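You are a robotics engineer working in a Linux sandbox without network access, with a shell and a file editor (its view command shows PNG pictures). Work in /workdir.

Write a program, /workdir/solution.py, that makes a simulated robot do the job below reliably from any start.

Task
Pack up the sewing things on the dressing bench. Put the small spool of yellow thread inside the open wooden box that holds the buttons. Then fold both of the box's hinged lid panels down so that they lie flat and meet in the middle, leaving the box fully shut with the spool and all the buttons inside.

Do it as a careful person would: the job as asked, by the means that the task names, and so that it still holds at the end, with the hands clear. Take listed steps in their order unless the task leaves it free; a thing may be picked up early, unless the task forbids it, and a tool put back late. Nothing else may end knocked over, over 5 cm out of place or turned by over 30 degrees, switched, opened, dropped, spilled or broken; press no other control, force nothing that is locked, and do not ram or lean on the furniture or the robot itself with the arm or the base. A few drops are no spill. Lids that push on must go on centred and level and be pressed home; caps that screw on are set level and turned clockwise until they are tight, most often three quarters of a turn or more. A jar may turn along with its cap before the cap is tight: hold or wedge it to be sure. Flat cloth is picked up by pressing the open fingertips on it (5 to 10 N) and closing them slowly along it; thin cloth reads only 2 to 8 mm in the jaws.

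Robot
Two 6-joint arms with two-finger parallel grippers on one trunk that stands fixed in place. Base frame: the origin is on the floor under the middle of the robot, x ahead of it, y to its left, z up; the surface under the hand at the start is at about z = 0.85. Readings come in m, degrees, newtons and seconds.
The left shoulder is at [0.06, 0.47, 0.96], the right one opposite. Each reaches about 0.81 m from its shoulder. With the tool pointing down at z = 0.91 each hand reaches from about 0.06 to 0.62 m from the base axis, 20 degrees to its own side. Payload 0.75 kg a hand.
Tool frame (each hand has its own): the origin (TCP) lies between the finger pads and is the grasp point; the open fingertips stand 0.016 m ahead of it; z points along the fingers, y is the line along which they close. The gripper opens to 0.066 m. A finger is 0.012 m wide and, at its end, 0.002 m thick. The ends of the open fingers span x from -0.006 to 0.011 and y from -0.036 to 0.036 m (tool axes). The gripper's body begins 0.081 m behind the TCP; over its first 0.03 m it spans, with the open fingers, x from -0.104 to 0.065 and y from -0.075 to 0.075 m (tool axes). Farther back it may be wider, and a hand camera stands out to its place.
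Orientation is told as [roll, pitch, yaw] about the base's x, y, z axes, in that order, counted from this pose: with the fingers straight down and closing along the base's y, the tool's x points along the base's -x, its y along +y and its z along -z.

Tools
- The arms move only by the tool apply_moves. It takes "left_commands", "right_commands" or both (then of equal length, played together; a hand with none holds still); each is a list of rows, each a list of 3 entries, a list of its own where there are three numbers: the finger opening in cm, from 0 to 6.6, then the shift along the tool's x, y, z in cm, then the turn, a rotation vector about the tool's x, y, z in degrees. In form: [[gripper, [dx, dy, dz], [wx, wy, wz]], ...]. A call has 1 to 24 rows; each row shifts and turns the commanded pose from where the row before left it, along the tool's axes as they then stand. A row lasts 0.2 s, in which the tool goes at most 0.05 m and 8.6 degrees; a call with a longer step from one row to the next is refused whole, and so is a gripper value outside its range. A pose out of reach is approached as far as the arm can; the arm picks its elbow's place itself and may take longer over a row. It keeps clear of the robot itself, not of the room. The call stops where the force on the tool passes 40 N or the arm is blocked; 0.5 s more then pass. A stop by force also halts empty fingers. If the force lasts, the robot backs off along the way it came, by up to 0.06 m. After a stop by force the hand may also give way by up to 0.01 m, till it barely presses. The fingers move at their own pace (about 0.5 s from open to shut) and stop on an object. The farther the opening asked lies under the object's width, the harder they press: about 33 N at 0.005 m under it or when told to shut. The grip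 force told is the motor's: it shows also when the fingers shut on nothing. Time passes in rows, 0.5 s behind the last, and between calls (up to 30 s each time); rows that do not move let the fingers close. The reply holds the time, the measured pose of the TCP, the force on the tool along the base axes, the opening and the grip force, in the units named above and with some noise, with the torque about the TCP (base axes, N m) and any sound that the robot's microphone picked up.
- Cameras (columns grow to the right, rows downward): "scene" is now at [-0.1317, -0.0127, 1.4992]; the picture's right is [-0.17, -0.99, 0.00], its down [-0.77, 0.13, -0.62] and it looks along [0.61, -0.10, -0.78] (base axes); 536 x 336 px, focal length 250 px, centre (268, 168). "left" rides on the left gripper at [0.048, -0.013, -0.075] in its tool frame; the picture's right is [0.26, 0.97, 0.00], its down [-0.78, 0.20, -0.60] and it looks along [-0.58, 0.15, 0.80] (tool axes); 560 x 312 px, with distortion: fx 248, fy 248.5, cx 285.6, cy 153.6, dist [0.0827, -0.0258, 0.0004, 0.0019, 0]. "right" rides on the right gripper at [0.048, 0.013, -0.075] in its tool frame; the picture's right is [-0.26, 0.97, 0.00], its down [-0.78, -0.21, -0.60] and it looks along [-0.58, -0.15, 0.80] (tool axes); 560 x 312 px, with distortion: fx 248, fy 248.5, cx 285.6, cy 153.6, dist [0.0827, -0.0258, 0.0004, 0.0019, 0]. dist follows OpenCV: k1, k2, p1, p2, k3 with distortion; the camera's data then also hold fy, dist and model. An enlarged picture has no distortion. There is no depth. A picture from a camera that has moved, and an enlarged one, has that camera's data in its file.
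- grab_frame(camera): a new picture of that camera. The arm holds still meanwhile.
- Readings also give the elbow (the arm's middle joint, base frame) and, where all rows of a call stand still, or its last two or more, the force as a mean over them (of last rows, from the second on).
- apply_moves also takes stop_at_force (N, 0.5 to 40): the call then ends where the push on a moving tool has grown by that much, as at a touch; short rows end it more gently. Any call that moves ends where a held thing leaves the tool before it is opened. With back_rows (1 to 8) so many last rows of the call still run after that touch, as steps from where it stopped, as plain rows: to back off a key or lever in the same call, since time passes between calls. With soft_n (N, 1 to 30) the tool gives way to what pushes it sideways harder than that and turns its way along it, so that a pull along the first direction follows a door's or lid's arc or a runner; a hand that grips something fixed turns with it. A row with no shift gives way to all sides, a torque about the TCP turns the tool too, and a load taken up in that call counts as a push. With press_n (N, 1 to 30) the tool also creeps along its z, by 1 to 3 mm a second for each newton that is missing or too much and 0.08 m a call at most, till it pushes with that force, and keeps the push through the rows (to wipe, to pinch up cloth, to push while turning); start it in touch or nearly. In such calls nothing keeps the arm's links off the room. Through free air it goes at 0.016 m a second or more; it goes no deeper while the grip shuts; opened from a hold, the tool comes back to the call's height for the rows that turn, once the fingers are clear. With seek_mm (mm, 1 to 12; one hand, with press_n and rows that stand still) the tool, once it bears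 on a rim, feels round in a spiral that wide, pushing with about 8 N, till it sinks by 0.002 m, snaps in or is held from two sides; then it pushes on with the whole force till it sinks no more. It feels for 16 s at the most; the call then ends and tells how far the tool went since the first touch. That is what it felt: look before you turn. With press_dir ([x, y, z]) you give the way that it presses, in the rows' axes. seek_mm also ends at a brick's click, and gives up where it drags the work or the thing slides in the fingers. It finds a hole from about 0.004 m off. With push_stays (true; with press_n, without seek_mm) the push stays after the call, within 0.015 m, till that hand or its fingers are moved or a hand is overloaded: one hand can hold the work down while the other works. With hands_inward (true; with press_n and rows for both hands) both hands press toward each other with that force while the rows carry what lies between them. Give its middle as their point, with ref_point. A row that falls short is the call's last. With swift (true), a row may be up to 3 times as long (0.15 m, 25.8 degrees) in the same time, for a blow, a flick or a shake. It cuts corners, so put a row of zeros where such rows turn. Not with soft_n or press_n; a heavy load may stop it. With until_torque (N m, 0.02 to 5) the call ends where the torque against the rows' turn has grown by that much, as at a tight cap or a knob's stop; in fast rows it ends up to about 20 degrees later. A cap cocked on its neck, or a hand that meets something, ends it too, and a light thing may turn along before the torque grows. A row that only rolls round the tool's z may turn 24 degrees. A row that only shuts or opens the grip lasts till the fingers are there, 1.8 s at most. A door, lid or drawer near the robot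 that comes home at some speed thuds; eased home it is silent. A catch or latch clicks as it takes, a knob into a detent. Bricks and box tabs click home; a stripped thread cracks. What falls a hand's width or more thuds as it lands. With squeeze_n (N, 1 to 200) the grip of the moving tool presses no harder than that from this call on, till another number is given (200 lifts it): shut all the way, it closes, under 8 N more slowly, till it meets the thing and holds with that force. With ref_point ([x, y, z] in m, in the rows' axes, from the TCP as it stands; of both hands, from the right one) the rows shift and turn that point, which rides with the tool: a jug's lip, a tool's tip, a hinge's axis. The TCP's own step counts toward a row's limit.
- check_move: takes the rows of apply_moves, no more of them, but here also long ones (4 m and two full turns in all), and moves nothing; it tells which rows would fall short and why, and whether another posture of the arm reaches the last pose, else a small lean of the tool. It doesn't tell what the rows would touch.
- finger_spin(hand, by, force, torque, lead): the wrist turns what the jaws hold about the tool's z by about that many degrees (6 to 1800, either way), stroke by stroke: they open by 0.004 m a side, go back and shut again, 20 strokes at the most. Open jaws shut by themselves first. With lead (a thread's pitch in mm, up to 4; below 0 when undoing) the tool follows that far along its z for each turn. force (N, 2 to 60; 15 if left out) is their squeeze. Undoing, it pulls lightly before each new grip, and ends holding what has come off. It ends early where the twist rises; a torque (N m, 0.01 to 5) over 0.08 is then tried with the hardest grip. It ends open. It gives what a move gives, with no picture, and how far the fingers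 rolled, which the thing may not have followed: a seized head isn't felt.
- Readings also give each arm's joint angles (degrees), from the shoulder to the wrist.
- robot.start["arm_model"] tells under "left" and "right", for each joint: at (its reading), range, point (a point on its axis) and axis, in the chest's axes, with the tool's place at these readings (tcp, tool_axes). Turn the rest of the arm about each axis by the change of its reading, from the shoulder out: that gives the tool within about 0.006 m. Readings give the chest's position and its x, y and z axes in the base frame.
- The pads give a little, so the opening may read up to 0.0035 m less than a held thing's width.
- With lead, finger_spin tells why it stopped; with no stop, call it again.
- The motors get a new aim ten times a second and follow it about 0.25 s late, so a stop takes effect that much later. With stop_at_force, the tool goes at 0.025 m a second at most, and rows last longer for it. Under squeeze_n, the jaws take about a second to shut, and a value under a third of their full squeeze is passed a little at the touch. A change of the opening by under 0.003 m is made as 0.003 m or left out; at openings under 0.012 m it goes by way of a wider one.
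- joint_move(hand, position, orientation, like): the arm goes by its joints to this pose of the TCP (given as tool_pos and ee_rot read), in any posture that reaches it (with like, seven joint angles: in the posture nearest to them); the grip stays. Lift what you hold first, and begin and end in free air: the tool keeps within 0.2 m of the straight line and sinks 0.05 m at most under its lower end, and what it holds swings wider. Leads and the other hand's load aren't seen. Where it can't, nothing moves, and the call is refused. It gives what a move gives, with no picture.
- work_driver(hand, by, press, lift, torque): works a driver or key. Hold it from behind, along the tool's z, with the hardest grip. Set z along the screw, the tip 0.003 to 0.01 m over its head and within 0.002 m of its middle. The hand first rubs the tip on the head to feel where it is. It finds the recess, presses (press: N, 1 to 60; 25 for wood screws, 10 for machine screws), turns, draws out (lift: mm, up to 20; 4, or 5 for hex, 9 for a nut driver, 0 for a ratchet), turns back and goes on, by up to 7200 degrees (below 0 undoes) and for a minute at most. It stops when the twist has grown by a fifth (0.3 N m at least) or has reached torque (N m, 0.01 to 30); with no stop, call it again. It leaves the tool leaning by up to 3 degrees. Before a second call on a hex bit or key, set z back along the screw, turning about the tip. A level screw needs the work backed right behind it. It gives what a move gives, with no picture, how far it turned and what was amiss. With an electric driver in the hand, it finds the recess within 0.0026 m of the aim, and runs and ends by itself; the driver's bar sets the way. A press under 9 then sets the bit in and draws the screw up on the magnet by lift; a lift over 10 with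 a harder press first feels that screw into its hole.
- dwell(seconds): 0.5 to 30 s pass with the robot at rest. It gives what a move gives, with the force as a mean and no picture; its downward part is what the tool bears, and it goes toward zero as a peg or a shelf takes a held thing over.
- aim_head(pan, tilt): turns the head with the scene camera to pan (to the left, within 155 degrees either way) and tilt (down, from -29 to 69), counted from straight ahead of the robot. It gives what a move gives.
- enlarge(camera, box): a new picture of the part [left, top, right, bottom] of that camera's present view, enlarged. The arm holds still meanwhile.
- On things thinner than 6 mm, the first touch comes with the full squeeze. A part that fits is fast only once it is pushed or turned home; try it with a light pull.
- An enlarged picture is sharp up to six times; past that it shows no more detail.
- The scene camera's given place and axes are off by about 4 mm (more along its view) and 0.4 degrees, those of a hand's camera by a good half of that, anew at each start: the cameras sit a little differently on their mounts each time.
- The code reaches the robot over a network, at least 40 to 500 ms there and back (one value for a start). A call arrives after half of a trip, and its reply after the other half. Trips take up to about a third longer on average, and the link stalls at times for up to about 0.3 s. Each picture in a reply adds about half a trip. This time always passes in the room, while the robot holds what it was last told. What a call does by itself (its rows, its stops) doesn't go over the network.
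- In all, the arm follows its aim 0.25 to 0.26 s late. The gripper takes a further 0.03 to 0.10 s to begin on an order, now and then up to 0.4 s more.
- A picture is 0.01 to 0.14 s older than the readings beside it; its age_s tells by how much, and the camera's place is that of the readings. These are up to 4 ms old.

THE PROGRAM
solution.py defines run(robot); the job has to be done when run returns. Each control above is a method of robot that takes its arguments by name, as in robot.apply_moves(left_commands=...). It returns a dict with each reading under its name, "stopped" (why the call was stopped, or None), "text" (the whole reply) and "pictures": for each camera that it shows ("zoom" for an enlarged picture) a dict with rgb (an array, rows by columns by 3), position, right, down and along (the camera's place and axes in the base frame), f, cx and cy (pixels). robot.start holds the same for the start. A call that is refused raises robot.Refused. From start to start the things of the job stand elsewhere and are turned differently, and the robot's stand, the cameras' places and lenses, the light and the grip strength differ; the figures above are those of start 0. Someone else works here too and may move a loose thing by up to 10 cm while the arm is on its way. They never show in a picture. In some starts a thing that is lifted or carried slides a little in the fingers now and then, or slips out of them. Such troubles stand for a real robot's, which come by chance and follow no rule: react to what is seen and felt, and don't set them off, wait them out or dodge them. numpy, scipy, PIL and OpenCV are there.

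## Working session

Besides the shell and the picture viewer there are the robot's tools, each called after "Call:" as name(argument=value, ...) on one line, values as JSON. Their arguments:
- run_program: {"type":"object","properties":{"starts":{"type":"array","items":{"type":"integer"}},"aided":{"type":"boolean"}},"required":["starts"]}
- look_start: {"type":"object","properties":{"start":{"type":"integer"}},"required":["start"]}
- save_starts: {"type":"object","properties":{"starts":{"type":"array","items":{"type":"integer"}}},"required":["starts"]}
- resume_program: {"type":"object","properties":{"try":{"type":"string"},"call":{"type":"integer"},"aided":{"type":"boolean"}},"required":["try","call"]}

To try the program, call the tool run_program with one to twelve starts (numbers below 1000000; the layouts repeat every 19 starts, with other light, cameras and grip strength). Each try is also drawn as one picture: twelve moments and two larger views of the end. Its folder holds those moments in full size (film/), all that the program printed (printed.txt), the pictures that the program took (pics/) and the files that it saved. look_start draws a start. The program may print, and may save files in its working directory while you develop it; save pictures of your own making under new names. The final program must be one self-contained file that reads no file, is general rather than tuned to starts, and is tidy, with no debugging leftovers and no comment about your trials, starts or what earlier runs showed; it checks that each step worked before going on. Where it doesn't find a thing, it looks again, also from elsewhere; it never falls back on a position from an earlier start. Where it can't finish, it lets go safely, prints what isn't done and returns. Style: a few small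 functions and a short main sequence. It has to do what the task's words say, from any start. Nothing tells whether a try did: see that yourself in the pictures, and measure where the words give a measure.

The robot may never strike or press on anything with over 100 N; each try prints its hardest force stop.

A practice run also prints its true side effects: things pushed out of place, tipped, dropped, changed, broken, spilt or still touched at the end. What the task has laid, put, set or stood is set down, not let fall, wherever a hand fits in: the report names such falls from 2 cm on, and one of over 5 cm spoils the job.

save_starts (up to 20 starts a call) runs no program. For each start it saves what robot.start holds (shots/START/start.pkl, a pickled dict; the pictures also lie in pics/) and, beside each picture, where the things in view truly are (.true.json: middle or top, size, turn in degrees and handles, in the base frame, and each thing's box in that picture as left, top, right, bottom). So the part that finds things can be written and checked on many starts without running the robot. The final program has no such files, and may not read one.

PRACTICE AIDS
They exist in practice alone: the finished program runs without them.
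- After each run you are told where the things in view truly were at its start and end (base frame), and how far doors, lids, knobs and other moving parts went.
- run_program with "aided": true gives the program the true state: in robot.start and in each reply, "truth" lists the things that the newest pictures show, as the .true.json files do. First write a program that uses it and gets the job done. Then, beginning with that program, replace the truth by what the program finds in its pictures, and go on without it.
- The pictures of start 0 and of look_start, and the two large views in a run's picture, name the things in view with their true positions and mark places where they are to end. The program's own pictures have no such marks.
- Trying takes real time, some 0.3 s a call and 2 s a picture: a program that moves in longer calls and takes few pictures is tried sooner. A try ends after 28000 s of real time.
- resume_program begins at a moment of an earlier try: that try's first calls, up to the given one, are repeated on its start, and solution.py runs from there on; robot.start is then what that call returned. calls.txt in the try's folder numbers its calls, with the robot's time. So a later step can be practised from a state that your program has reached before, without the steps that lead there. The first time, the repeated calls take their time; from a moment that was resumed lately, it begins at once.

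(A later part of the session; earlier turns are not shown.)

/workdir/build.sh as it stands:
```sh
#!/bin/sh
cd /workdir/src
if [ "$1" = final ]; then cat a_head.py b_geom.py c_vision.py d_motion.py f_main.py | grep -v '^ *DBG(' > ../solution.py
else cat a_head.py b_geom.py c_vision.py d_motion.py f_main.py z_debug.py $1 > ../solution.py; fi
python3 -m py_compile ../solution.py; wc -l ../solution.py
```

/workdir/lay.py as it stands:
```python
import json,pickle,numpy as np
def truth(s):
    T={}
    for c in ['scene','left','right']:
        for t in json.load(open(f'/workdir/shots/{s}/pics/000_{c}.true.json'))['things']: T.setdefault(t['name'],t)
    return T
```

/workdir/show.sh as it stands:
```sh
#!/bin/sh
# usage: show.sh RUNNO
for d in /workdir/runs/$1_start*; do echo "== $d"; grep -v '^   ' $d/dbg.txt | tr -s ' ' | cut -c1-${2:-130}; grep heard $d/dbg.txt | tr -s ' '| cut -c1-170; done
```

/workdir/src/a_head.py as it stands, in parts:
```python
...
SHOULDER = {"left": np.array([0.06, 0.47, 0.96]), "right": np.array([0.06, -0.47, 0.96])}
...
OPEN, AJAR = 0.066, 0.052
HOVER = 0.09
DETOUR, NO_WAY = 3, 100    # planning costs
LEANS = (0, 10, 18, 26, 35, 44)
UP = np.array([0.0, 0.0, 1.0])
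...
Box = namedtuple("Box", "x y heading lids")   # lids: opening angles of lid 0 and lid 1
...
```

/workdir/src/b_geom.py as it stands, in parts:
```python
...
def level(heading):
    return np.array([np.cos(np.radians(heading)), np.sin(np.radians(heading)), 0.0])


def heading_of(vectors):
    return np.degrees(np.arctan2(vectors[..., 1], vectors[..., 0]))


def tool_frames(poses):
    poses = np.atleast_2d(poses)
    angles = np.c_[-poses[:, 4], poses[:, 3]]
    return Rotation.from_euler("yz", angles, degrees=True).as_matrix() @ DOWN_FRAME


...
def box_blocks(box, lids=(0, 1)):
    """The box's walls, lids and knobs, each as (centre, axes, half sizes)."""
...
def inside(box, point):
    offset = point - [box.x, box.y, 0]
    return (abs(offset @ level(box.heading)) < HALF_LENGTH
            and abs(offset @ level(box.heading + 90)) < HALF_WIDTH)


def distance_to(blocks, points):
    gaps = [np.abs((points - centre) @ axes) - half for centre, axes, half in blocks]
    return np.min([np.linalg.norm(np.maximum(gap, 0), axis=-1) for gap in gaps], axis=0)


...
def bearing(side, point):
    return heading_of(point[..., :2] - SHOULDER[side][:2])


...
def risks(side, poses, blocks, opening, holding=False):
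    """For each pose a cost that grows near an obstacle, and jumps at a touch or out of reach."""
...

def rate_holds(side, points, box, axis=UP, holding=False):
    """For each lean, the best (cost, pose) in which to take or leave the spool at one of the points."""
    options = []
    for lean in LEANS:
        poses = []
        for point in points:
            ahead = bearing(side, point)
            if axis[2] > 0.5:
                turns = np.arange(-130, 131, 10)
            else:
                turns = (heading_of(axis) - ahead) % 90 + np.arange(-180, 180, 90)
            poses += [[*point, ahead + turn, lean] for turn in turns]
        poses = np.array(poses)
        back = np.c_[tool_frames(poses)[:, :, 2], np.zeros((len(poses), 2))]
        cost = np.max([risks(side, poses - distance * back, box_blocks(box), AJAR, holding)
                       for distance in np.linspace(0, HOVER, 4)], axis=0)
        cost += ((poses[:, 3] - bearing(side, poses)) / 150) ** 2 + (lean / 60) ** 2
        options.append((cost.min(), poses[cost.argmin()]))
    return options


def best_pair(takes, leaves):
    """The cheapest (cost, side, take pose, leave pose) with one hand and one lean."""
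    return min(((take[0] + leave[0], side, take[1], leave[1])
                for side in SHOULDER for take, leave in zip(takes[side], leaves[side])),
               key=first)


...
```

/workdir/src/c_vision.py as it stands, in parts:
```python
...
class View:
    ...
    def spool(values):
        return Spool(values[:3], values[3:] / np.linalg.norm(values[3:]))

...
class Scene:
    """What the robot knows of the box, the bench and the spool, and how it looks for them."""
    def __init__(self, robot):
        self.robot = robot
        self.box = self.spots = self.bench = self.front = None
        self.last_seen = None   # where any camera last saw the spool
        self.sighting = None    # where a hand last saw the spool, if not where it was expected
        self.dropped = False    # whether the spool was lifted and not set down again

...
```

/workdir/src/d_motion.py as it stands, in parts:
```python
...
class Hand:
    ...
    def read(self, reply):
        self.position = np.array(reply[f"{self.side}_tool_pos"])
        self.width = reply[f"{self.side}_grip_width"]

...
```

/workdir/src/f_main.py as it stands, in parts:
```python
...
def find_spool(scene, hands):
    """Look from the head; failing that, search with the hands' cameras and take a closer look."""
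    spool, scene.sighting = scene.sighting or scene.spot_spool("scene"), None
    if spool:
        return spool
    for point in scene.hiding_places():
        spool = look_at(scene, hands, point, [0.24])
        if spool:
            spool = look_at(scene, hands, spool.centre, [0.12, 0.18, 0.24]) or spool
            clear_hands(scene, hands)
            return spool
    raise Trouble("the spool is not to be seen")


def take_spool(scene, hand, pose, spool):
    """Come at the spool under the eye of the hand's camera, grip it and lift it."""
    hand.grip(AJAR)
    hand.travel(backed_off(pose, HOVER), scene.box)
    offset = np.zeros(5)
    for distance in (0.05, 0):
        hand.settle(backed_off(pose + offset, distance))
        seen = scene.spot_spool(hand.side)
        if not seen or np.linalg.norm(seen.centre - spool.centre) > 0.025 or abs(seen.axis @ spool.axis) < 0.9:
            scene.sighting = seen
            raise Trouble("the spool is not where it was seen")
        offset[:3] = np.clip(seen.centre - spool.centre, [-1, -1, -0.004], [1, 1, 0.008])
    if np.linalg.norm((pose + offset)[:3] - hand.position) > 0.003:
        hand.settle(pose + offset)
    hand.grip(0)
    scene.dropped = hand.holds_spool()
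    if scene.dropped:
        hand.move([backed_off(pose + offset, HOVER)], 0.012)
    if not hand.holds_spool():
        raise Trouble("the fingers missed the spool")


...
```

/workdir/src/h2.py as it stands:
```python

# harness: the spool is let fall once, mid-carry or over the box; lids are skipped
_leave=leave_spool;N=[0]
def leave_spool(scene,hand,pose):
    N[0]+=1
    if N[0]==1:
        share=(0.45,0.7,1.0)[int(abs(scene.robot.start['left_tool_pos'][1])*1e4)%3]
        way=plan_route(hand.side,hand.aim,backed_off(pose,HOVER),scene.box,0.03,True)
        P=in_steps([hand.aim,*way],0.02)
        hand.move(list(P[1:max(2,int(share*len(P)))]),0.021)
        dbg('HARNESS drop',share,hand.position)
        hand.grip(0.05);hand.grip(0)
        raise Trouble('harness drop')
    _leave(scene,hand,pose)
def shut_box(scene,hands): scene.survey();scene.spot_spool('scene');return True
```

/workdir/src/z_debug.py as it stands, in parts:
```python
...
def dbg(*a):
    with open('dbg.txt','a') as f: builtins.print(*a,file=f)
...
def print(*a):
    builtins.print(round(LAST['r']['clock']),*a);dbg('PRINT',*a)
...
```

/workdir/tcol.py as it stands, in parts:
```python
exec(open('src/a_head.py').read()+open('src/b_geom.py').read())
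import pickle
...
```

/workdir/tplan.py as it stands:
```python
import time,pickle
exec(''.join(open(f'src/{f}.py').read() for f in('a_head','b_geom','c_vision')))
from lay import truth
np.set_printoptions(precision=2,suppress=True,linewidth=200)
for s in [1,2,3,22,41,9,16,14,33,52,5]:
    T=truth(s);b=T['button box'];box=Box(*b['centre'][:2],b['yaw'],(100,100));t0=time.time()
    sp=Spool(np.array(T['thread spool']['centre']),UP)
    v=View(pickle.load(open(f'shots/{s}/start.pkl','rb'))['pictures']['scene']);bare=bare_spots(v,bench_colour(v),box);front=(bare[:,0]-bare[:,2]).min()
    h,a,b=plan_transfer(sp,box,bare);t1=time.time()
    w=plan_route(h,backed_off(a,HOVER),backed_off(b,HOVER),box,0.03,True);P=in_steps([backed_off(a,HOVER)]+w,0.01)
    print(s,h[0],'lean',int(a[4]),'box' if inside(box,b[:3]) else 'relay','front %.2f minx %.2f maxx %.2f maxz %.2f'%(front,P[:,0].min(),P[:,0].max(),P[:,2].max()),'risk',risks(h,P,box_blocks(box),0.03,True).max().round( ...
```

View /workdir/pics/a.png

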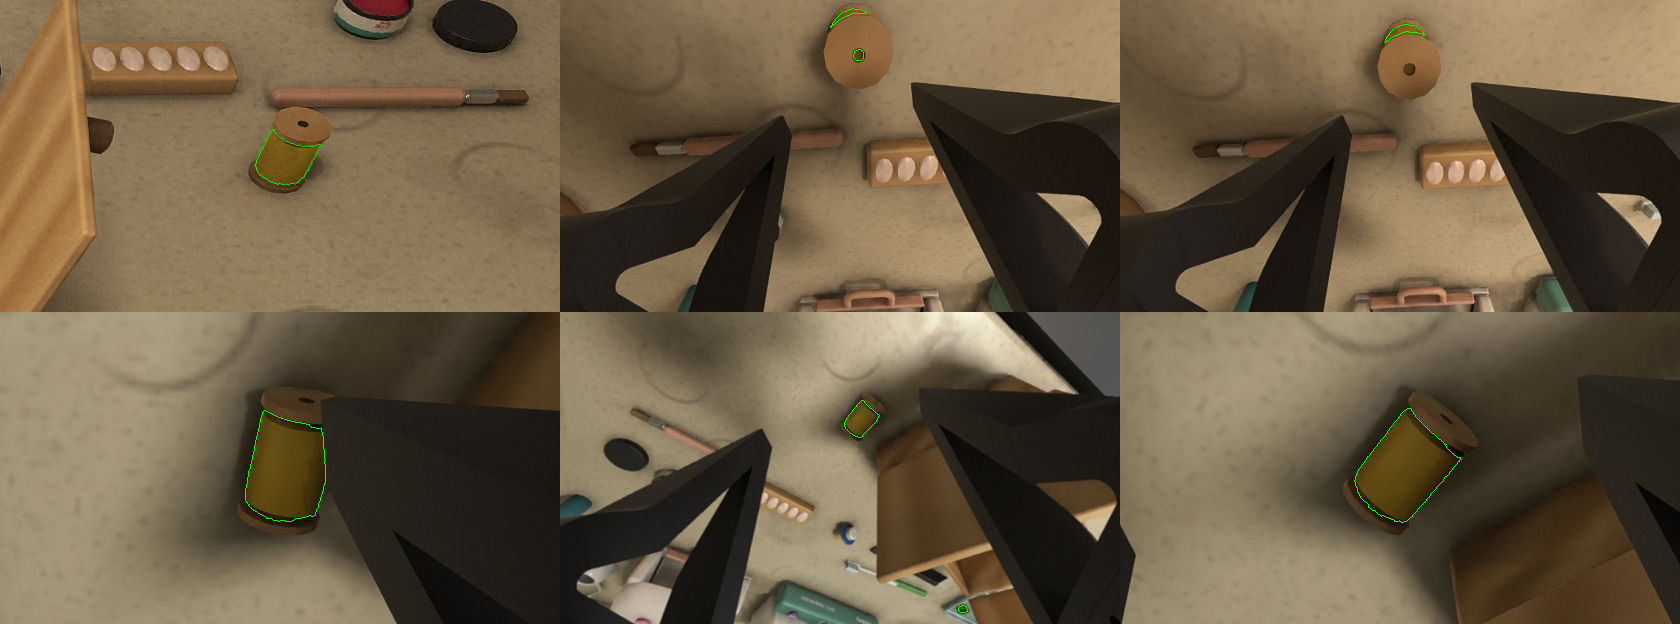

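```bash
cd /workdir && python3 - <<'E'
def sub(f,a,b):
    s=open(f).read(); assert s.count(a)==1,(f,a,s.count(a)); open(f,'w').write(s.replace(a,b))
f='src/b_geom.py'
sub(f,'''        cost += ((poses[:, 3] - bearing(side, poses)) / 150) ** 2 + (lean / 60) ** 2
''','''        cost += ((poses[:, 3] - bearing(side, poses)) / 150) ** 2 + LEANS[lean]
''')
sub('src/a_head.py','LEANS = (0, 10, 18, 26, 35, 44)','LEANS = {0: 0.5, 10: 0, 18: 0.05, 26: 0.19, 35: 0.34, 44: 0.54}   # and their costs: upright hides the thread')
f='src/c_vision.py'
sub(f,'''        self.dropped = False ''','''        self.missed = np.zeros(3)   # where a hand last expected it in vain
        self.dropped = False ''')
f='src/f_main.py'
sub(f,'''    if spool:
        return spool
    for point''','''    if spool and np.linalg.norm(spool.centre - scene.missed) > 0.02:
        return spool
    for point''')
sub(f,'''            scene.sighting = seen
''','''            scene.sighting, scene.missed = seen, spool.centre
''')
E
cat > treach.py <<'E'
import time,pickle,sys
exec(''.join(open(f'src/{f}.py').read() for f in('a_head','b_geom','c_vision')))
from lay import truth
rng=np.random.default_rng(0)
for s in (1,6,8,10,14):
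    T=truth(s);b=T['button box'];box=Box(*b['centre'][:2],b['yaw'],(100,100));B=box_blocks(box)
    res={}
    sp0=np.array(T['thread spool']['centre'])
    for k in range(70):
        while True:
            p=np.array([rng.uniform(.24,.5),box.y+rng.uniform(-.3,.1),.872]);d=distance_to(B[:4],p)
            if 0.016<d<0.09: break
        for name,ax,z in(('up',UP,.88),('ly',level(rng.uniform(0,180)),.873)):
            c=min(o[0] for side in SHOULDER for o in rate_holds(side,[np.r_[p[:2],z]],box,ax))
            res.setdefault((name,'in' if inside(box,p) else 'out',int(min(d,.07)/0.02)),[]).append(c<NO_WAY)
    print(s,' '.join(f"{k[0]}-{k[1]}{2*k[2]}cm:{sum(v)}/{len(v)}" for k,v in sorted(res.items())))
E
python3 treach.py
```

```text
1 ly-in0cm:0/3 ly-in2cm:9/17 ly-in4cm:3/5 ly-in6cm:3/3 ly-out0cm:0/2 ly-out2cm:1/10 ly-out4cm:8/11 ly-out6cm:16/19 up-in0cm:1/3 up-in2cm:16/17 up-in4cm:5/5 up-in6cm:3/3 up-out0cm:1/2 up-out2cm:6/10 up-out4cm:11/11 up-out6cm:19/19
6 ly-in0cm:0/7 ly-in2cm:4/11 ly-in4cm:7/9 ly-in6cm:7/7 ly-out0cm:1/3 ly-out2cm:3/12 ly-out4cm:8/11 ly-out6cm:10/10 up-in0cm:1/7 up-in2cm:8/11 up-in4cm:9/9 up-in6cm:7/7 up-out0cm:3/3 up-out2cm:7/12 up-out4cm:11/11 up-out6cm:10/10
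8 ly-in0cm:0/1 ly-in2cm:3/16 ly-in4cm:6/6 ly-in6cm:8/8 ly-out0cm:0/2 ly-out2cm:3/7 ly-out4cm:7/11 ly-out6cm:19/19 up-in0cm:1/1 up-in2cm:12/16 up-in4cm:6/6 up-in6cm:8/8 up-out0cm:0/2 up-out2cm:5/7 up-out4cm:11/11 up-out6cm:19/19
10 ly-in0cm:1/3 ly-in2cm:7/16 ly-in4cm:8/9 ly-in6cm:2/2 ly-out0cm:1/4 ly-out2cm:3/13 ly-out4cm:4/7 ly-out6cm:14/16 up-in0cm:1/3 up-in2cm:9/16 up-in4cm:9/9 up-in6cm:2/2 up-out0cm:2/4 up-out2cm:10/13 up-out4cm:5/7 up-out6cm:16/16
14 ly-in0cm:0/2 ly-in2cm:4/12 ly-in4cm:5/7 ly-in6cm:8/8 ly-out0cm:0/2 ly-out2cm:4/13 ly-out4cm:4/8 ly-out6cm:18/18 up-in0cm:1/2 up-in2cm:8/12 up-in4cm:7/7 up-in6cm:8/8 up-out0cm:1/2 up-out2cm:8/13 up-out4cm:8/8 up-out6cm:18/18
```

```bash
cd /workdir && python3 - <<'E'
def sub(f,a,b):
    s=open(f).read(); assert s.count(a)==1,(f,a,s.count(a)); open(f,'w').write(s.replace(a,b))
s=open('src/b_geom.py').read()
i=s.index('def rate_holds');j=s.index('def best_pair')
s=s[:i]+'''def rate_holds(side, points, box, axis=UP, holding=False):
    """For each lean, the best (cost, pose) in which to take or leave the spool at one of the points."""
    options = []
    for lean, lean_cost in LEANS.items():
        poses = np.array([[*point, bearing(side, point) + turn, lean]
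                          for point, turn in product(points, range(-130, 131, 10))])
        back = np.c_[tool_frames(poses)[:, :, 2], np.zeros((len(poses), 2))]
        cost = np.max([risks(side, poses - distance * back, box_blocks(box), AJAR, holding)
                       for distance in np.linspace(0, HOVER, 4)], axis=0)
        cost += ((poses[:, 3] - bearing(side, poses)) / 150) ** 2 + lean_cost
        if axis[2] == 0:    # the jaws square up a lying spool only if it is not too far askew
            skew = np.abs((poses[:, 3] - heading_of(axis) + 45) % 90 - 45)
            cost += (skew / 10) ** 2 + NO_WAY * (skew > 28)
        options.append((cost.min(), poses[cost.argmin()]))
    return options


'''+s[j:]
open('src/b_geom.py','w').write(s)
sub('src/a_head.py','LEANS = {0: 0.5, 10: 0, 18: 0.05, 26: 0.19, 35: 0.34, 44: 0.54}   # and their costs: upright hides the thread','LEANS = {0: 0.5, 10: 0, 18: 0.05, 26: 0.2, 35: 0.35, 44: 0.55, 53: 2}   # with their planning costs')
E
python3 treach.py
```

```text
1 ly-in0cm:0/3 ly-in2cm:15/17 ly-in4cm:5/5 ly-in6cm:3/3 ly-out0cm:1/2 ly-out2cm:7/10 ly-out4cm:11/11 ly-out6cm:19/19 up-in0cm:1/3 up-in2cm:16/17 up-in4cm:5/5 up-in6cm:3/3 up-out0cm:1/2 up-out2cm:7/10 up-out4cm:11/11 up-out6cm:19/19
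6 ly-in0cm:0/7 ly-in2cm:5/11 ly-in4cm:9/9 ly-in6cm:7/7 ly-out0cm:2/3 ly-out2cm:9/12 ly-out4cm:11/11 ly-out6cm:10/10 up-in0cm:1/7 up-in2cm:8/11 up-in4cm:9/9 up-in6cm:7/7 up-out0cm:3/3 up-out2cm:9/12 up-out4cm:11/11 up-out6cm:10/10
8 ly-in0cm:1/1 ly-in2cm:9/16 ly-in4cm:6/6 ly-in6cm:8/8 ly-out0cm:0/2 ly-out2cm:7/7 ly-out4cm:11/11 ly-out6cm:19/19 up-in0cm:1/1 up-in2cm:12/16 up-in4cm:6/6 up-in6cm:8/8 up-out0cm:0/2 up-out2cm:7/7 up-out4cm:11/11 up-out6cm:19/19
10 ly-in0cm:1/3 ly-in2cm:9/16 ly-in4cm:9/9 ly-in6cm:2/2 ly-out0cm:1/4 ly-out2cm:10/13 ly-out4cm:7/7 ly-out6cm:16/16 up-in0cm:1/3 up-in2cm:9/16 up-in4cm:9/9 up-in6cm:2/2 up-out0cm:2/4 up-out2cm:12/13 up-out4cm:7/7 up-out6cm:16/16
14 ly-in0cm:1/2 ly-in2cm:8/12 ly-in4cm:7/7 ly-in6cm:8/8 ly-out0cm:1/2 ly-out2cm:8/13 ly-out4cm:8/8 ly-out6cm:18/18 up-in0cm:1/2 up-in2cm:8/12 up-in4cm:7/7 up-in6cm:8/8 up-out0cm:1/2 up-out2cm:10/13 up-out4cm:8/8 up-out6cm:18/18
```

```bash
cd /workdir && python3 - <<'E'
def sub(f,a,b):
    s=open(f).read(); assert s.count(a)==1,(f,a,s.count(a)); open(f,'w').write(s.replace(a,b))
sub('src/b_geom.py','''        if axis[2] == 0:    # the jaws square up a lying spool only if it is not too far askew
            skew = np.abs((poses[:, 3] - heading_of(axis) + 45) % 90 - 45)
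            cost += (skew / 10) ** 2 + NO_WAY * (skew > 28)
''','''        if axis[2] == 0:    # a lying spool is gripped roughly across its thread, or squarely by its ends
            skew = np.abs((poses[:, 3] - heading_of(axis) + 90) % 180 - 90)
            misfit = np.minimum(skew / 28, (90 - skew) / 12)
            cost += 4 * misfit ** 2 + NO_WAY * (misfit > 1)
''')
E
python3 treach.py | cut -c1-170; python3 tplan.py; ./build.sh h2.py
```

```text
1 ly-in0cm:0/3 ly-in2cm:13/17 ly-in4cm:5/5 ly-in6cm:3/3 ly-out0cm:1/2 ly-out2cm:6/10 ly-out4cm:10/11 ly-out6cm:19/19 up-in0cm:1/3 up-in2cm:16/17 up-in4cm:5/5 up-in6cm:3/3
6 ly-in0cm:0/7 ly-in2cm:5/11 ly-in4cm:8/9 ly-in6cm:7/7 ly-out0cm:2/3 ly-out2cm:8/12 ly-out4cm:11/11 ly-out6cm:10/10 up-in0cm:1/7 up-in2cm:8/11 up-in4cm:9/9 up-in6cm:7/7 u
8 ly-in0cm:1/1 ly-in2cm:6/16 ly-in4cm:6/6 ly-in6cm:8/8 ly-out0cm:0/2 ly-out2cm:6/7 ly-out4cm:9/11 ly-out6cm:19/19 up-in0cm:1/1 up-in2cm:12/16 up-in4cm:6/6 up-in6cm:8/8 up
10 ly-in0cm:1/3 ly-in2cm:9/16 ly-in4cm:9/9 ly-in6cm:2/2 ly-out0cm:1/4 ly-out2cm:7/13 ly-out4cm:7/7 ly-out6cm:16/16 up-in0cm:1/3 up-in2cm:9/16 up-in4cm:9/9 up-in6cm:2/2 up
14 ly-in0cm:1/2 ly-in2cm:8/12 ly-in4cm:6/7 ly-in6cm:8/8 ly-out0cm:1/2 ly-out2cm:5/13 ly-out4cm:7/8 ly-out6cm:18/18 up-in0cm:1/2 up-in2cm:8/12 up-in4cm:7/7 up-in6cm:8/8 up
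1 r lean 26 box front 0.20 minx 0.26 maxx 0.29 maxz 1.12 risk 0.0 [0.6 2.5] 1.4
2 r lean 10 box front 0.20 minx 0.26 maxx 0.36 maxz 1.12 risk 0.0 [0.  0.5] 0.5
3 r lean 10 relay front 0.30 minx 0.38 maxx 0.40 maxz 0.97 risk 0.0 [0. 0.] 1.2
22 r lean 10 relay front 0.30 minx 0.37 maxx 0.40 maxz 0.97 risk 0.0 [0. 0.] 1.5
41 r lean 10 relay front 0.31 minx 0.38 maxx 0.40 maxz 0.97 risk 0.0 [0. 0.] 1.7
9 r lean 10 box front 0.19 minx 0.29 maxx 0.36 maxz 1.12 risk 0.0 [0.  0.5] 0.3
16 r lean 26 box front 0.20 minx 0.26 maxx 0.33 maxz 1.12 risk 0.0 [0.  0.8] 0.3
14 r lean 10 relay front 0.25 minx 0.38 maxx 0.39 maxz 0.97 risk 0.0 [0. 0.] 1.8
33 r lean 10 relay front 0.25 minx 0.38 maxx 0.38 maxz 0.97 risk 0.0 [0. 0.] 1.8
52 r lean 10 relay front 0.25 minx 0.38 maxx 0.38 maxz 0.97 risk 0.0 [0. 0.] 1.8
5 r lean 10 box front 0.20 minx 0.27 maxx 0.35 maxz 1.01 risk 0.4 [0.  0.5] 0.4
844 ../solution.py
```

Call:
run_program(starts=[143,133,148,151], aided=true)

```text
start 143: the program ran to its end; ended at 102 s after 79 calls; force stops 0; side effects: none; picture: runs/017_start143/film.png
truly, at the start (base frame, m): thread spool middle [0.366, -0.348, 0.872], turned -22.0 degrees; button box middle [0.342, -0.115, 0.885], turned 69.0 degrees; button box left lid middle [0.289, -0.25, 0.984], turned to 100.0 degrees (shut 0.0, open 100.0); button box right lid middle [0.395, 0.019, 0.984], turned to 100.0 degrees (shut 0.0, open 100.0); coat button middle [0.337, -0.21, 0.858], turned -111.0 degrees; coat button middle [0.341, -0.173, 0.858], turned -111.0 degrees; press-on nail middle [0.52, -0.331, 0.867], turned -90.0 degrees; press-on nail middle [0.52, -0.347, 0.867], turned -90.0 degrees; press-on nail middle [0.52, -0.315, 0.867], turned -90.0 degrees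; press-on nail middle [0.52, -0.299, 0.867], turned -90.0 degrees; press-on nail middle [0.52, -0.283, 0.867], turned -90.0 degrees; coat button middle [0.363, -0.143, 0.858], turned -111.0 degrees; press-on nail stand middle [0.52, -0.315, 0.858], turned -90.0 degrees; gel brush middle [0.495, -0.448, 0.855], turned -90.0 degrees; coat button middle [0.317, -0.125, 0.858], turned -111.0 degrees; soother middle [0.517, -0.208, 0.863], turned -110.0 degrees
truly, at the end (base frame, m): thread spool middle [0.349, -0.123, 0.88], turned -94.0 degrees; button box middle [0.342, -0.115, 0.885], turned 69.0 degrees; button box left lid middle [0.289, -0.25, 0.984], turned to 100.0 degrees (shut 0.0, open 100.0); button box right lid middle [0.395, 0.019, 0.984], turned to 100.0 degrees (shut 0.0, open 100.0); make-up mirror glass middle [0.545, -0.65, 1.035], turned to 0.0 degrees (shut 0.0, open 40.0); gel brush middle [0.495, -0.448, 0.855], turned -90.0 degrees; small heated roller middle [0.525, 0.5, 0.88], turned 180.0 degrees; cleaning tablet middle [0.49, 0.409, 0.853], turned 180.0 degrees; small heated roller middle [0.545, 0.445, 0.88], turned 180.0 degrees; cleaning tablet middle [0.498, 0.377, 0.853], turned 180.0 degrees; coat button middle [0.337, -0.21, 0.858], turned -111.0 degrees; make-up mirror button middle [0.509, -0.644, 0.869], slid to -0.0 (shut 0.0, open 0.003); coat button middle [0.29, -0.192, 0.858], turned -111.0 degrees; press-on nail stand middle [0.52, -0.315, 0.858], turned -90.0 degrees; nail gel pot lid middle [0.565, -0.515, 0.854], turned 180.0 degrees; nail gel pot middle [0.575, -0.455, 0.86], turned -90.0 degrees
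truly, parts that move: button box left lid turns from 0 (shut) to 100 (open) degrees: 100 at the start, 100 to 100 on the way, 100 at the end; button box right lid turns from 0 (shut) to 100 (open) degrees: 100 at the start, 100 to 100 on the way, 100 at the end; make-up mirror glass turns from 0 (shut) to 40 (open) degrees: 0 at the start, 0 to 0 on the way, 0 at the end; teeth drawer slides from 0 (shut) to 380 (open) mm: 0 at the start, 0 to 0 on the way, 0 at the end; make-up mirror button slides from 0 (shut) to 3 (open) mm: -0 at the start, -0 to -0 on the way, -0 at the end
11 Starting over: the spool is not where it was seen.
40 Starting over: harness drop.
101 Done: the spool is in the box and both lids are shut.

start 133: the program ran to its end; ended at 97 s after 67 calls; force stops 0; side effects: spool was dropped, not set down; thread spool was let fall 5 cm into its place; picture: runs/017_start133/film.png
truly, at the start (base frame, m): thread spool middle [0.481, -0.364, 0.872], turned 120.0 degrees; button box middle [0.36, -0.033, 0.885], turned 83.0 degrees; button box left lid middle [0.341, -0.176, 0.984], turned to 100.0 degrees (shut 0.0, open 100.0); button box right lid middle [0.379, 0.11, 0.984], turned to 100.0 degrees (shut 0.0, open 100.0); coat button middle [0.329, -0.12, 0.858], turned -97.0 degrees; coat button middle [0.378, -0.126, 0.858], turned -97.0 degrees; coat button middle [0.323, -0.083, 0.858], turned -97.0 degrees; coat button middle [0.373, -0.089, 0.858], turned -97.0 degrees; coat button middle [0.338, -0.048, 0.858], turned -97.0 degrees; coat button middle [0.387, -0.055, 0.858], turned -97.0 degrees; coat button middle [0.333, -0.011, 0.858], turned -97.0 degrees; coat button middle [0.382, -0.018, 0.858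], turned -97.0 degrees; coat button middle [0.347, 0.023, 0.858], turned -97.0 degrees; coat button middle [0.397, 0.017, 0.858], turned -97.0 degrees; coat button middle [0.342, 0.06, 0.858], turned -97.0 degrees; coat button middle [0.391, 0.054, 0.858], turned -97.0 degrees
truly, at the end (base frame, m): thread spool middle [0.365, -0.042, 0.87], turned -8.0 degrees; button box middle [0.36, -0.033, 0.885], turned 83.0 degrees; button box left lid middle [0.341, -0.176, 0.984], turned to 100.0 degrees (shut 0.0, open 100.0); button box right lid middle [0.379, 0.11, 0.984], turned to 100.0 degrees (shut 0.0, open 100.0); make-up mirror glass middle [0.595, -0.65, 1.035], turned to 0.0 degrees (shut 0.0, open 40.0); gel brush middle [0.545, -0.448, 0.855], turned -90.0 degrees; cleaning tablet middle [0.54, 0.409, 0.853], turned 180.0 degrees; small heated roller middle [0.575, 0.5, 0.88], turned 180.0 degrees; cleaning tablet middle [0.548, 0.377, 0.853], turned 180.0 degrees; cleaning tablet middle [0.54, 0.345, 0.853], turned 180.0 degrees; small heated roller middle [0.595, 0.445, 0.88], turned 180.0 degrees; make-up mirror button middle [0.559, -0.644, 0.869], slid to -0.0 (shut 0.0, open 0.003); press-on nail stand middle [0.57, -0.315, 0.858], turned -90.0 degrees; nail gel pot lid middle [0.615, -0.515, 0.854], turned 180.0 degrees
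truly, parts that move: button box left lid turns from 0 (shut) to 100 (open) degrees: 100 at the start, 100 to 100 on the way, 100 at the end; button box right lid turns from 0 (shut) to 100 (open) degrees: 100 at the start, 100 to 100 on the way, 100 at the end; make-up mirror glass turns from 0 (shut) to 40 (open) degrees: 0 at the start, 0 to 0 on the way, 0 at the end; teeth drawer slides from 0 (shut) to 380 (open) mm: 0 at the start, 0 to 0 on the way, 0 at the end; make-up mirror button slides from 0 (shut) to 3 (open) mm: -0 at the start, -0 to -0 on the way, -0 at the end
33 Starting over: harness drop.
96 Done: the spool is in the box and both lids are shut.

start 148: the program ran to its end; ended at 120 s after 89 calls; force stops 0; side effects: spool was dropped, not set down; thread spool was let fall 8 cm into its place; picture: runs/017_start148/film.png
truly, at the start (base frame, m): thread spool middle [0.444, -0.14, 0.872], turned 31.0 degrees; button box middle [0.344, 0.099, 0.885], turned 4.0 degrees; button box left lid middle [0.2, 0.09, 0.984], turned to 100.0 degrees (shut 0.0, open 100.0); button box right lid middle [0.488, 0.108, 0.984], turned to 100.0 degrees (shut 0.0, open 100.0); coat button middle [0.288, 0.125, 0.858], turned -176.0 degrees; coat button middle [0.325, 0.118, 0.858], turned -176.0 degrees; coat button middle [0.36, 0.13, 0.858], turned -176.0 degrees; coat button middle [0.291, 0.076, 0.858], turned -176.0 degrees; coat button middle [0.328, 0.068, 0.858], turned -176.0 degrees; coat button middle [0.397, 0.122, 0.858], turned -176.0 degrees; coat button middle [0.363, 0.08, 0.858], turned -176.0 degrees; coat button middle [0.432, 0.135, 0.858], turned -176.0 degrees; coat button middle [0.435, 0.085,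 0.858], turned -176.0 degrees; soother middle [0.567, -0.158, 0.863], turned -110.0 degrees; comb middle [0.57, -0.015, 0.852], turned -92.0 degrees; bangle middle [0.585, 0.228, 0.86], turned 180.0 degrees
truly, at the end (base frame, m): thread spool middle [0.34, 0.09, 0.88], turned 59.0 degrees; button box middle [0.344, 0.099, 0.885], turned 4.0 degrees; button box left lid middle [0.2, 0.09, 0.984], turned to 100.0 degrees (shut 0.0, open 100.0); button box right lid middle [0.488, 0.108, 0.984], turned to 100.0 degrees (shut 0.0, open 100.0); make-up mirror glass middle [0.595, -0.6, 1.035], turned to 0.0 degrees (shut 0.0, open 40.0); gel brush middle [0.545, -0.398, 0.855], turned -90.0 degrees; small heated roller middle [0.575, 0.55, 0.88], turned 180.0 degrees; small heated roller middle [0.595, 0.495, 0.88], turned 180.0 degrees; make-up mirror button middle [0.56, -0.594, 0.869], slid to -0.0 (shut 0.0, open 0.003); lit make-up mirror middle [0.595, -0.6, 0.943], turned -100.0 degrees; soaking beaker middle [0.605, 0.325, 0.893], turned -180.0 degrees; press-on nail middle [0.57, -0.297, 0.867], turned -90.0 degrees; nail gel pot lid middle [0.615, -0.465, 0.854], turned -180.0 degrees; press-on nail middle [0.57, -0.281, 0.867], turned -90.0 degrees; mouth guard middle [0.618, 0.418, 0.855], turned -120.0 degrees
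truly, parts that move: button box left lid turns from 0 (shut) to 100 (open) degrees: 100 at the start, 100 to 100 on the way, 100 at the end; button box right lid turns from 0 (shut) to 100 (open) degrees: 100 at the start, 100 to 100 on the way, 100 at the end; make-up mirror glass turns from 0 (shut) to 40 (open) degrees: 0 at the start, 0 to 0 on the way, 0 at the end; teeth drawer slides from 0 (shut) to 380 (open) mm: 0 at the start, 0 to 0 on the way, 0 at the end; make-up mirror button slides from 0 (shut) to 3 (open) mm: -0 at the start, -0 to -0 on the way, -0 at the end
34 Starting over: harness drop.
119 Done: the spool is in the box and both lids are shut.

start 151: the program ran to its end; ended at 86 s after 59 calls; force stops 0; side effects: none; picture: runs/017_start151/film.png
truly, at the start (base frame, m): thread spool middle [0.352, -0.362, 0.872], turned 159.0 degrees; button box middle [0.353, -0.039, 0.885], turned 26.0 degrees; button box left lid middle [0.223, -0.102, 0.984], turned to 100.0 degrees (shut 0.0, open 100.0); button box right lid middle [0.483, 0.024, 0.984], turned to 100.0 degrees (shut 0.0, open 100.0); coat button middle [0.285, -0.105, 0.858], turned -154.0 degrees; coat button middle [0.313, -0.081, 0.858], turned -154.0 degrees; coat button middle [0.35, -0.074, 0.858], turned -154.0 degrees; coat button middle [0.378, -0.049, 0.858], turned -154.0 degrees; coat button middle [0.328, -0.029, 0.858], turned -154.0 degrees; coat button middle [0.356, -0.004, 0.858], turned -154.0 degrees; coat button middle [0.393, 0.002, 0.858], turned -154.0 degrees; coat button middle [0.421, 0.027, 0.858], turned -154.0 degrees; soother middle [0.567, -0.208, 0.863], turned -110.0 degrees; press-on nail middle [0.57, -0.283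, 0.867], turned -90.0 degrees; small heated roller middle [0.575, 0.5, 0.88], turned 180.0 degrees; cleaning tablet middle [0.54, 0.409, 0.853], turned 180.0 degrees
truly, at the end (base frame, m): thread spool middle [0.356, -0.042, 0.87], turned -157.0 degrees; button box middle [0.353, -0.039, 0.885], turned 26.0 degrees; button box left lid middle [0.223, -0.102, 0.984], turned to 100.0 degrees (shut 0.0, open 100.0); button box right lid middle [0.483, 0.024, 0.984], turned to 100.0 degrees (shut 0.0, open 100.0); make-up mirror glass middle [0.595, -0.65, 1.035], turned to 0.0 degrees (shut 0.0, open 40.0); gel brush middle [0.545, -0.448, 0.855], turned -90.0 degrees; cleaning tablet middle [0.54, 0.409, 0.853], turned 180.0 degrees; small heated roller middle [0.575, 0.5, 0.88], turned 180.0 degrees; cleaning tablet middle [0.548, 0.377, 0.853], turned 180.0 degrees; cleaning tablet middle [0.54, 0.345, 0.853], turned 180.0 degrees; small heated roller middle [0.595, 0.445, 0.88], turned 180.0 degrees; press-on nail middle [0.57, -0.347, 0.867], turned -90.0 degrees; make-up mirror button middle [0.559, -0.644, 0.869], slid to -0.0 (shut 0.0, open 0.003); press-on nail stand middle [0.57, -0.315, 0.858], turned -90.0 degrees; nail gel pot lid middle [0.615, -0.515, 0.854], turned 180.0 degrees; nail gel pot middle [0.625, -0.455, 0.86], turned -90.0 degrees
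truly, parts that move: button box left lid turns from 0 (shut) to 100 (open) degrees: 100 at the start, 100 to 100 on the way, 100 at the end; button box right lid turns from 0 (shut) to 100 (open) degrees: 100 at the start, 100 to 100 on the way, 100 at the end; make-up mirror glass turns from 0 (shut) to 40 (open) degrees: 0 at the start, 0 to 0 on the way, 0 at the end; teeth drawer slides from 0 (shut) to 380 (open) mm: 0 at the start, 0 to 0 on the way, 0 at the end; make-up mirror button slides from 0 (shut) to 3 (open) mm: -0 at the start, -0 to -0 on the way, -0 at the end
31 Starting over: harness drop.
84 Done: the spool is in the box and both lids are shut.
```

```bash
cd /workdir; ./show.sh 017 150 | grep -v 'spool [a-z]* 0.0 \| check \| box ' | awk '/==/{n=0} n++<26'
```

```text
== /workdir/runs/017_start133
5.0 #3 spool scene 0.96 [ 0.498 -0.37 0.874 0. 0. 1. ] err [17. -6. 2.] tilt 0 120.0
5.0 #3 plan right [ 0.498 -0.37 0.882 12.902 10. ] [ 0.374 -0.036 0.888 84.113 10. ]
13.2 #4 spool right 0.904 [ 0.484 -0.363 0.873 0. 0. 1. ] err [3. 1. 1.] tilt 0 120.0
15.4 #5 spool right 0.956 [ 0.481 -0.361 0.875 0. 0. 1. ] err [0. 3. 3.] tilt 0 120.0
HARNESS drop 1.0 [ 0.3727 -0.0516 0.9655]
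PRINT Starting over: harness drop.
39.4 #9 spool scene 0.851 [ 0.337 -0.039 0.87 -0.943 0.332 0. ] err [17. -3. -3.] tilt 96 -96.0
39.4 #9 plan right [ 0.337 -0.039 0.878 167.306 10. ] [ 0.373 -0.036 0.878 84.196 10. ]
55.3 #10 spool right 0.956 [ 0.317 -0.033 0.868 -0.927 0.376 0. ] err [-3. 3. -5.] tilt 96 -96.0
58.4 #11 spool right 0.917 [ 0.316 -0.033 0.871 0.935 -0.354 0. ] err [-4. 3. -2.] tilt 96 -96.0
86.2 #12 set down [0.002 0.004 0.001]
88.7 #13 spool right 0.934 [ 0.365 -0.037 0.87 0.096 0.995 0. ] err [-0. 5. 0.] tilt 90 -8.0
95.9 #17 spool scene 0.921 [ 0.378 -0.045 0.872 0.145 0.989 0. ] err [13. -3. 2.] tilt 90 -8.0
== /workdir/runs/017_start143
3.6 #3 spool scene 0.955 [ 0.372 -0.356 0.873 0. 0. 1. ] err [ 6. -8. 1.] tilt 0 -22.0
3.6 #3 plan right [ 0.372 -0.356 0.881 40.008 10. ] [ 0.346 -0.121 0.887 70.641 10. ]
PRINT Starting over: the spool is not where it was seen.
15.5 #8 spool scene 0.969 [ 0.289 -0.328 0.876 0. 0. 1. ] err [ 3. -6. 4.] tilt 0 -25.0
15.5 #8 plan right [ 0.289 -0.328 0.884 81.902 35. ] [ 0.372 -0.054 0.89 73.101 35. ]
26.8 #9 spool right 0.936 [ 0.292 -0.327 0.877 0. 0. 1. ] err [ 6. -5. 5.] tilt 0 -25.0
29.3 #10 spool right 0.963 [ 0.29 -0.325 0.873 0. 0. 1. ] err [ 4. -3. 1.] tilt 0 -25.0
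HARNESS drop 0.45 [ 0.4703 -0.3346 1.0108]
PRINT Starting over: harness drop.
44.5 #13 look right [ 0.29 -0.325 0.873] [ 0.205 -0.379 1.113 32.244 0. ]
48.8 #15 spool right 0.961 [ 0.459 -0.321 0.875 0. 0. 1. ] err [ 4. 24. 3.] tilt 0 -86.0
48.8 #15 look right [ 0.459 -0.321 0.875] [ 0.434 -0.365 0.995 60.529 0. ]
53.4 #16 spool right 0.896 [ 0.461 -0.337 0.868 0. 0. 1. ] err [ 6. 8. -4.] tilt 0 -86.0
57.2 #16 plan right [ 0.461 -0.337 0.876 78.393 10. ] [ 0.347 -0.121 0.882 70.541 10. ]
64.1 #17 spool right 0.935 [ 0.46 -0.341 0.871 0. 0. 1. ] err [ 5. 4. -1.] tilt 0 -86.0
65.8 #18 spool right 0.958 [ 0.458 -0.343 0.869 0. 0. 1. ] err [ 3. 2. -3.] tilt 0 -86.0
93.3 #19 set down [-0. 0.001 -0.001]
95.7 #20 spool right 0.886 [ 0.351 -0.113 0.88 0. 0. 1. ] err [ 2. 10. 0.] tilt 8 -94.0
101.3 #24 spool scene 0.909 [ 0.359 -0.13 0.877 0. 0. 1. ] err [10. -7. -3.] tilt 8 -94.0
 38.9 r [ 0.471 -0.332 1.01 28.686 5.833] lag [ 0. -1. 1.] w 0.0506 F [-13.2, -4.5, -4.4] ['heard: thud']
== /workdir/runs/017_start148
7.1 #3 spool scene 0.956 [ 0.438 -0.141 0.875 0. 0. 1. ] err [-6. -1. 3.] tilt 0 31.0
7.1 #3 plan right [ 0.438 -0.141 0.883 40.984 18. ] [ 0.338 0.096 0.889 53.871 18. ]
18.8 #4 spool right 0.948 [ 0.445 -0.14 0.874 0. 0. 1. ] err [1. 0. 2.] tilt 0 31.0
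21.7 #5 spool right 0.947 [ 0.444 -0.14 0.873 0. 0. 1. ] err [0. 0. 1.] tilt 0 31.0
HARNESS drop 1.0 [0.3213 0.0727 0.9789]
PRINT Starting over: harness drop.
39.9 #10 look right [ 0.444 -0.14 0.873] [ 0.368 -0.206 1.113 40.667 0. ]
45.9 #12 look right [ 0.405 -0.14 0.872] [ 0.332 -0.21 1.112 43.727 0. ]
48.9 #14 look right [ 0.409 -0.029 0.872] [ 0.346 -0.108 1.112 51.645 0. ]
52.5 #15 look right [ 0.4 -0.26 0.872] [ 0.314 -0.313 1.112 31.701 0. ]
56.3 #17 look right [ 0.548 -0.019 0.872] [ 0.474 -0.088 1.112 42.705 26. ]
61.0 #19 look right [ 0.289 -0.038 0.872] [ 0.242 -0.127 1.112 62.076 0. ]
65.2 #21 spool right 0.898 [0.333 0.081 0.877 0. 0. 1. ] err [16. -1. -4.] tilt 12 54.0
65.2 #21 look left [0.333 0.081 0.877] [ 0.304 0.123 0.997 -54.928 0. ]
74.3 #22 spool left 0.575 [0.326 0.091 0.878 0. 0. 1. ] err [ 9. 9. -3.] tilt 12 54.0
78.4 #22 plan left [ 0.333 0.081 0.885 -64.928 10. ] [ 0.339 0.096 0.885 -53.242 10. ]
85.8 #23 spool left 0.835 [0.321 0.087 0.874 0. 0. 1. ] err [ 4. 5. -7.] tilt 12 54.0
88.0 #24 spool left 0.819 [0.318 0.085 0.88 0. 0. 1. ] err [ 1. 3. -1.] tilt 12 54.0
111.2 #25 set down [ 0.002 -0.001 -0.001]
113.6 #26 spool left 0.865 [0.345 0.097 0.879 0. 0. 1. ] err [ 5. 7. -1.] tilt 7 59.0
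119.1 #30 spool scene 0.923 [0.338 0.088 0.878 0. 0. 1. ] err [-2. -2. -2.] tilt 7 59.0
== /workdir/runs/017_start151
5.0 #3 spool scene 0.961 [ 0.358 -0.363 0.872 0. 0. 1. ] err [ 6. -1. 0.] tilt 0 159.0
5.0 #3 plan right [ 0.358 -0.363 0.88 19.831 10. ] [ 0.359 -0.038 0.886 25.298 10. ]
13.3 #4 spool right 0.953 [ 0.352 -0.366 0.876 0. 0. 1. ] err [ 0. -4. 4.] tilt 0 159.0
15.4 #5 spool right 0.94 [ 0.349 -0.364 0.877 0. 0. 1. ] err [-3. -2. 5.] tilt 0 159.0
HARNESS drop 0.7 [ 0.3423 -0.1404 1.0114]
PRINT Starting over: harness drop.
35.9 #9 spool scene 0.936 [ 0.351 -0.26 0.868 -0.243 0.97 0. ] err [2. 3. 4.] tilt 90 16.0
35.9 #9 plan right [ 0.351 -0.26 0.876 15.837 10. ] [ 0.358 -0.038 0.882 25.445 10. ]
44.7 #10 spool right 0.945 [ 0.348 -0.264 0.868 -0.316 0.949 0. ] err [-1. -1. 4.] tilt 90 16.0
47.0 #11 spool right 0.948 [ 0.345 -0.263 0.868 -0.322 0.947 0. ] err [-4. -0. 4.] tilt 90 16.0
74.8 #12 set down [0.001 0.002 0.004]
77.2 #13 spool right 0.936 [ 0.356 -0.042 0.875 -0.397 0.918 0. ] err [0. 0. 5.] tilt 90 -157.0
83.8 #17 spool scene 0.937 [ 0.361 -0.042 0.873 -0.304 0.953 0. ] err [5. 0. 3.] tilt 90 -157.0
```

```bash
cd /workdir && cat > src/h3.py <<'E'

# harness: the box's remembered place is falsified before two of the checks
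_check=Scene.check_box;N=[0]
def check(s):
    N[0]+=1
    if N[0] in(1,4): s.box=s.box._replace(x=s.box.x+0.02,y=s.box.y+(0.07 if N[0]==1 else -0.04));dbg('HARNESS box shifted')
    _check(s)
Scene.check_box=check
E
./build.sh h3.py
```

```text
837 ../solution.py
```

Call:
run_program(starts=[154,161], aided=true)

```text
start 154: the program ran to its end; ended at 211 s after 119 calls; force stops 0; side effects: none; picture: runs/018_start154/film.png
truly, at the start (base frame, m): thread spool middle [0.256, -0.277, 0.872], turned -106.0 degrees; button box middle [0.376, -0.059, 0.885], turned 95.0 degrees; button box left lid middle [0.388, -0.203, 0.984], turned to 100.0 degrees (shut 0.0, open 100.0); button box right lid middle [0.364, 0.085, 0.984], turned to 100.0 degrees (shut 0.0, open 100.0); coat button middle [0.339, 0.028, 0.858], turned -85.0 degrees; coat button middle [0.364, -0.15, 0.858], turned -85.0 degrees; coat button middle [0.352, -0.007, 0.858], turned -85.0 degrees; coat button middle [0.388, 0.032, 0.858], turned -85.0 degrees; coat button middle [0.351, -0.115, 0.858], turned -85.0 degrees; coat button middle [0.345, -0.044, 0.858], turned -85.0 degrees; coat button middle [0.401, -0.003, 0.858], turned -85.0 degrees; coat button middle [0.413, -0.146, 0.858], turned -85.0 degrees; coat button middle [0.358, -0.079, 0.858], turned -85.0 degrees; coat button middle [0.4, -0.111, 0.858], turned -85.0 degrees; coat button middle [0.394, -0.039, 0.858], turned -85.0 degrees; coat button middle [0.407, -0.074, 0.858], turned -85.0 degrees
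truly, at the end (base frame, m): thread spool middle [0.384, -0.06, 0.878], turned 176.0 degrees; button box middle [0.376, -0.059, 0.885], turned 95.0 degrees; button box left lid middle [0.382, -0.124, 0.924], turned to -0.0 degrees (shut 0.0, open 100.0); button box right lid middle [0.371, 0.006, 0.924], turned to -0.0 degrees (shut 0.0, open 100.0); make-up mirror glass middle [0.545, -0.6, 1.035], turned to 0.0 degrees (shut 0.0, open 40.0); gel brush middle [0.495, -0.398, 0.855], turned -90.0 degrees; small heated roller middle [0.525, 0.55, 0.88], turned 180.0 degrees; small heated roller middle [0.545, 0.495, 0.88], turned 180.0 degrees; lit make-up mirror middle [0.545, -0.6, 0.943], turned -100.0 degrees; nail gel pot lid middle [0.565, -0.465, 0.854], turned -180.0 degrees; press-on nail middle [0.52, -0.297, 0.867], turned -90.0 degrees; soaking beaker middle [0.555, 0.325, 0.893], turned -180.0 degrees; press-on nail middle [0.52, -0.281, 0.867], turned -90.0 degrees; nail gel pot middle [0.575, -0.405, 0.86], turned -90.0 degrees; mouth guard middle [0.568, 0.418, 0.855], turned -120.0 degrees; press-on nail middle [0.52, -0.265, 0.867], turned -90.0 degrees
truly, parts that move: button box left lid turns from 0 (shut) to 100 (open) degrees: 100 at the start, -0 to 100 on the way, -0 at the end; button box right lid turns from 0 (shut) to 100 (open) degrees: 100 at the start, -0 to 100 on the way, -0 at the end; make-up mirror glass turns from 0 (shut) to 40 (open) degrees: 0 at the start, 0 to 0 on the way, 0 at the end; teeth drawer slides from 0 (shut) to 380 (open) mm: 0 at the start, 0 to 0 on the way, 0 at the end
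59 Starting over: the box has been moved.
122 Starting over: the box has been moved.
210 Done: the spool is in the box and both lids are shut.

start 161: the program ran to its end; ended at 225 s after 131 calls; force stops 0; side effects: none; picture: runs/018_start161/film.png
truly, at the start (base frame, m): thread spool middle [0.376, -0.425, 0.872], turned 171.0 degrees; button box middle [0.317, -0.011, 0.885], turned 115.0 degrees; button box left lid middle [0.377, -0.142, 0.984], turned to 100.0 degrees (shut 0.0, open 100.0); button box right lid middle [0.257, 0.12, 0.984], turned to 100.0 degrees (shut 0.0, open 100.0); coat button middle [0.298, 0.079, 0.858], turned -65.0 degrees; coat button middle [0.252, 0.058, 0.858], turned -65.0 degrees; coat button middle [0.276, 0.03, 0.858], turned -65.0 degrees; coat button middle [0.322, 0.051, 0.858], turned -65.0 degrees; coat button middle [0.328, 0.014, 0.858], turned -65.0 degrees; coat button middle [0.282, -0.007, 0.858], turned -65.0 degrees; coat button middle [0.306, -0.036, 0.858], turned -65.0 degrees; coat button middle [0.352, -0.015, 0.858], turned -65.0 degrees; coat button middle [0.336, -0.101, 0.858], turned -65.0 degrees; coat button middle [0.312, -0.073, 0.858], turned -65.0 degrees; coat button middle [0.358, -0.052, 0.858], turned -65.0 degrees; coat button middle [0.382, -0.08, 0.858], turned -65.0 degrees
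truly, at the end (base frame, m): button box middle [0.317, -0.011, 0.885], turned 115.0 degrees; button box left lid middle [0.344, -0.07, 0.924], turned to -0.0 degrees (shut 0.0, open 100.0); button box right lid middle [0.29, 0.048, 0.924], turned to -0.0 degrees (shut 0.0, open 100.0); make-up mirror glass middle [0.545, -0.65, 1.035], turned to 0.0 degrees (shut 0.0, open 40.0); gel brush middle [0.495, -0.448, 0.855], turned -90.0 degrees; small heated roller middle [0.525, 0.5, 0.88], turned 180.0 degrees; cleaning tablet middle [0.49, 0.409, 0.853], turned -180.0 degrees; small heated roller middle [0.545, 0.445, 0.88], turned 180.0 degrees; cleaning tablet middle [0.498, 0.377, 0.853], turned -180.0 degrees; press-on nail middle [0.52, -0.347, 0.867], turned -90.0 degrees; cleaning tablet middle [0.49, 0.345, 0.853], turned -180.0 degrees; press-on nail middle [0.52, -0.331, 0.867], turned -90.0 degrees; press-on nail middle [0.52, -0.315, 0.867], turned -90.0 degrees; press-on nail stand middle [0.52, -0.315, 0.858], turned -90.0 degrees; press-on nail middle [0.52, -0.299, 0.867], turned -90.0 degrees; nail gel pot lid middle [0.565, -0.515, 0.854], turned -180.0 degrees
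truly, parts that move: button box left lid turns from 0 (shut) to 100 (open) degrees: 100 at the start, -0 to 100 on the way, -0 at the end; button box right lid turns from 0 (shut) to 100 (open) degrees: 100 at the start, 0 to 100 on the way, -0 at the end; make-up mirror glass turns from 0 (shut) to 40 (open) degrees: 0 at the start, 0 to 0 on the way, 0 at the end; teeth drawer slides from 0 (shut) to 380 (open) mm: 0 at the start, 0 to 0 on the way, 0 at the end; soaps drawer slides from 0 (shut) to 380 (open) mm: 0 at the start, 0 to 0 on the way, 0 at the end; make-up mirror button slides from 0 (shut) to 3 (open) mm: -0 at the start, -0 to -0 on the way, -0 at the end
71 Starting over: the box has been moved.
139 Starting over: the box has been moved.
224 Done: the spool is in the box and both lids are shut.
```

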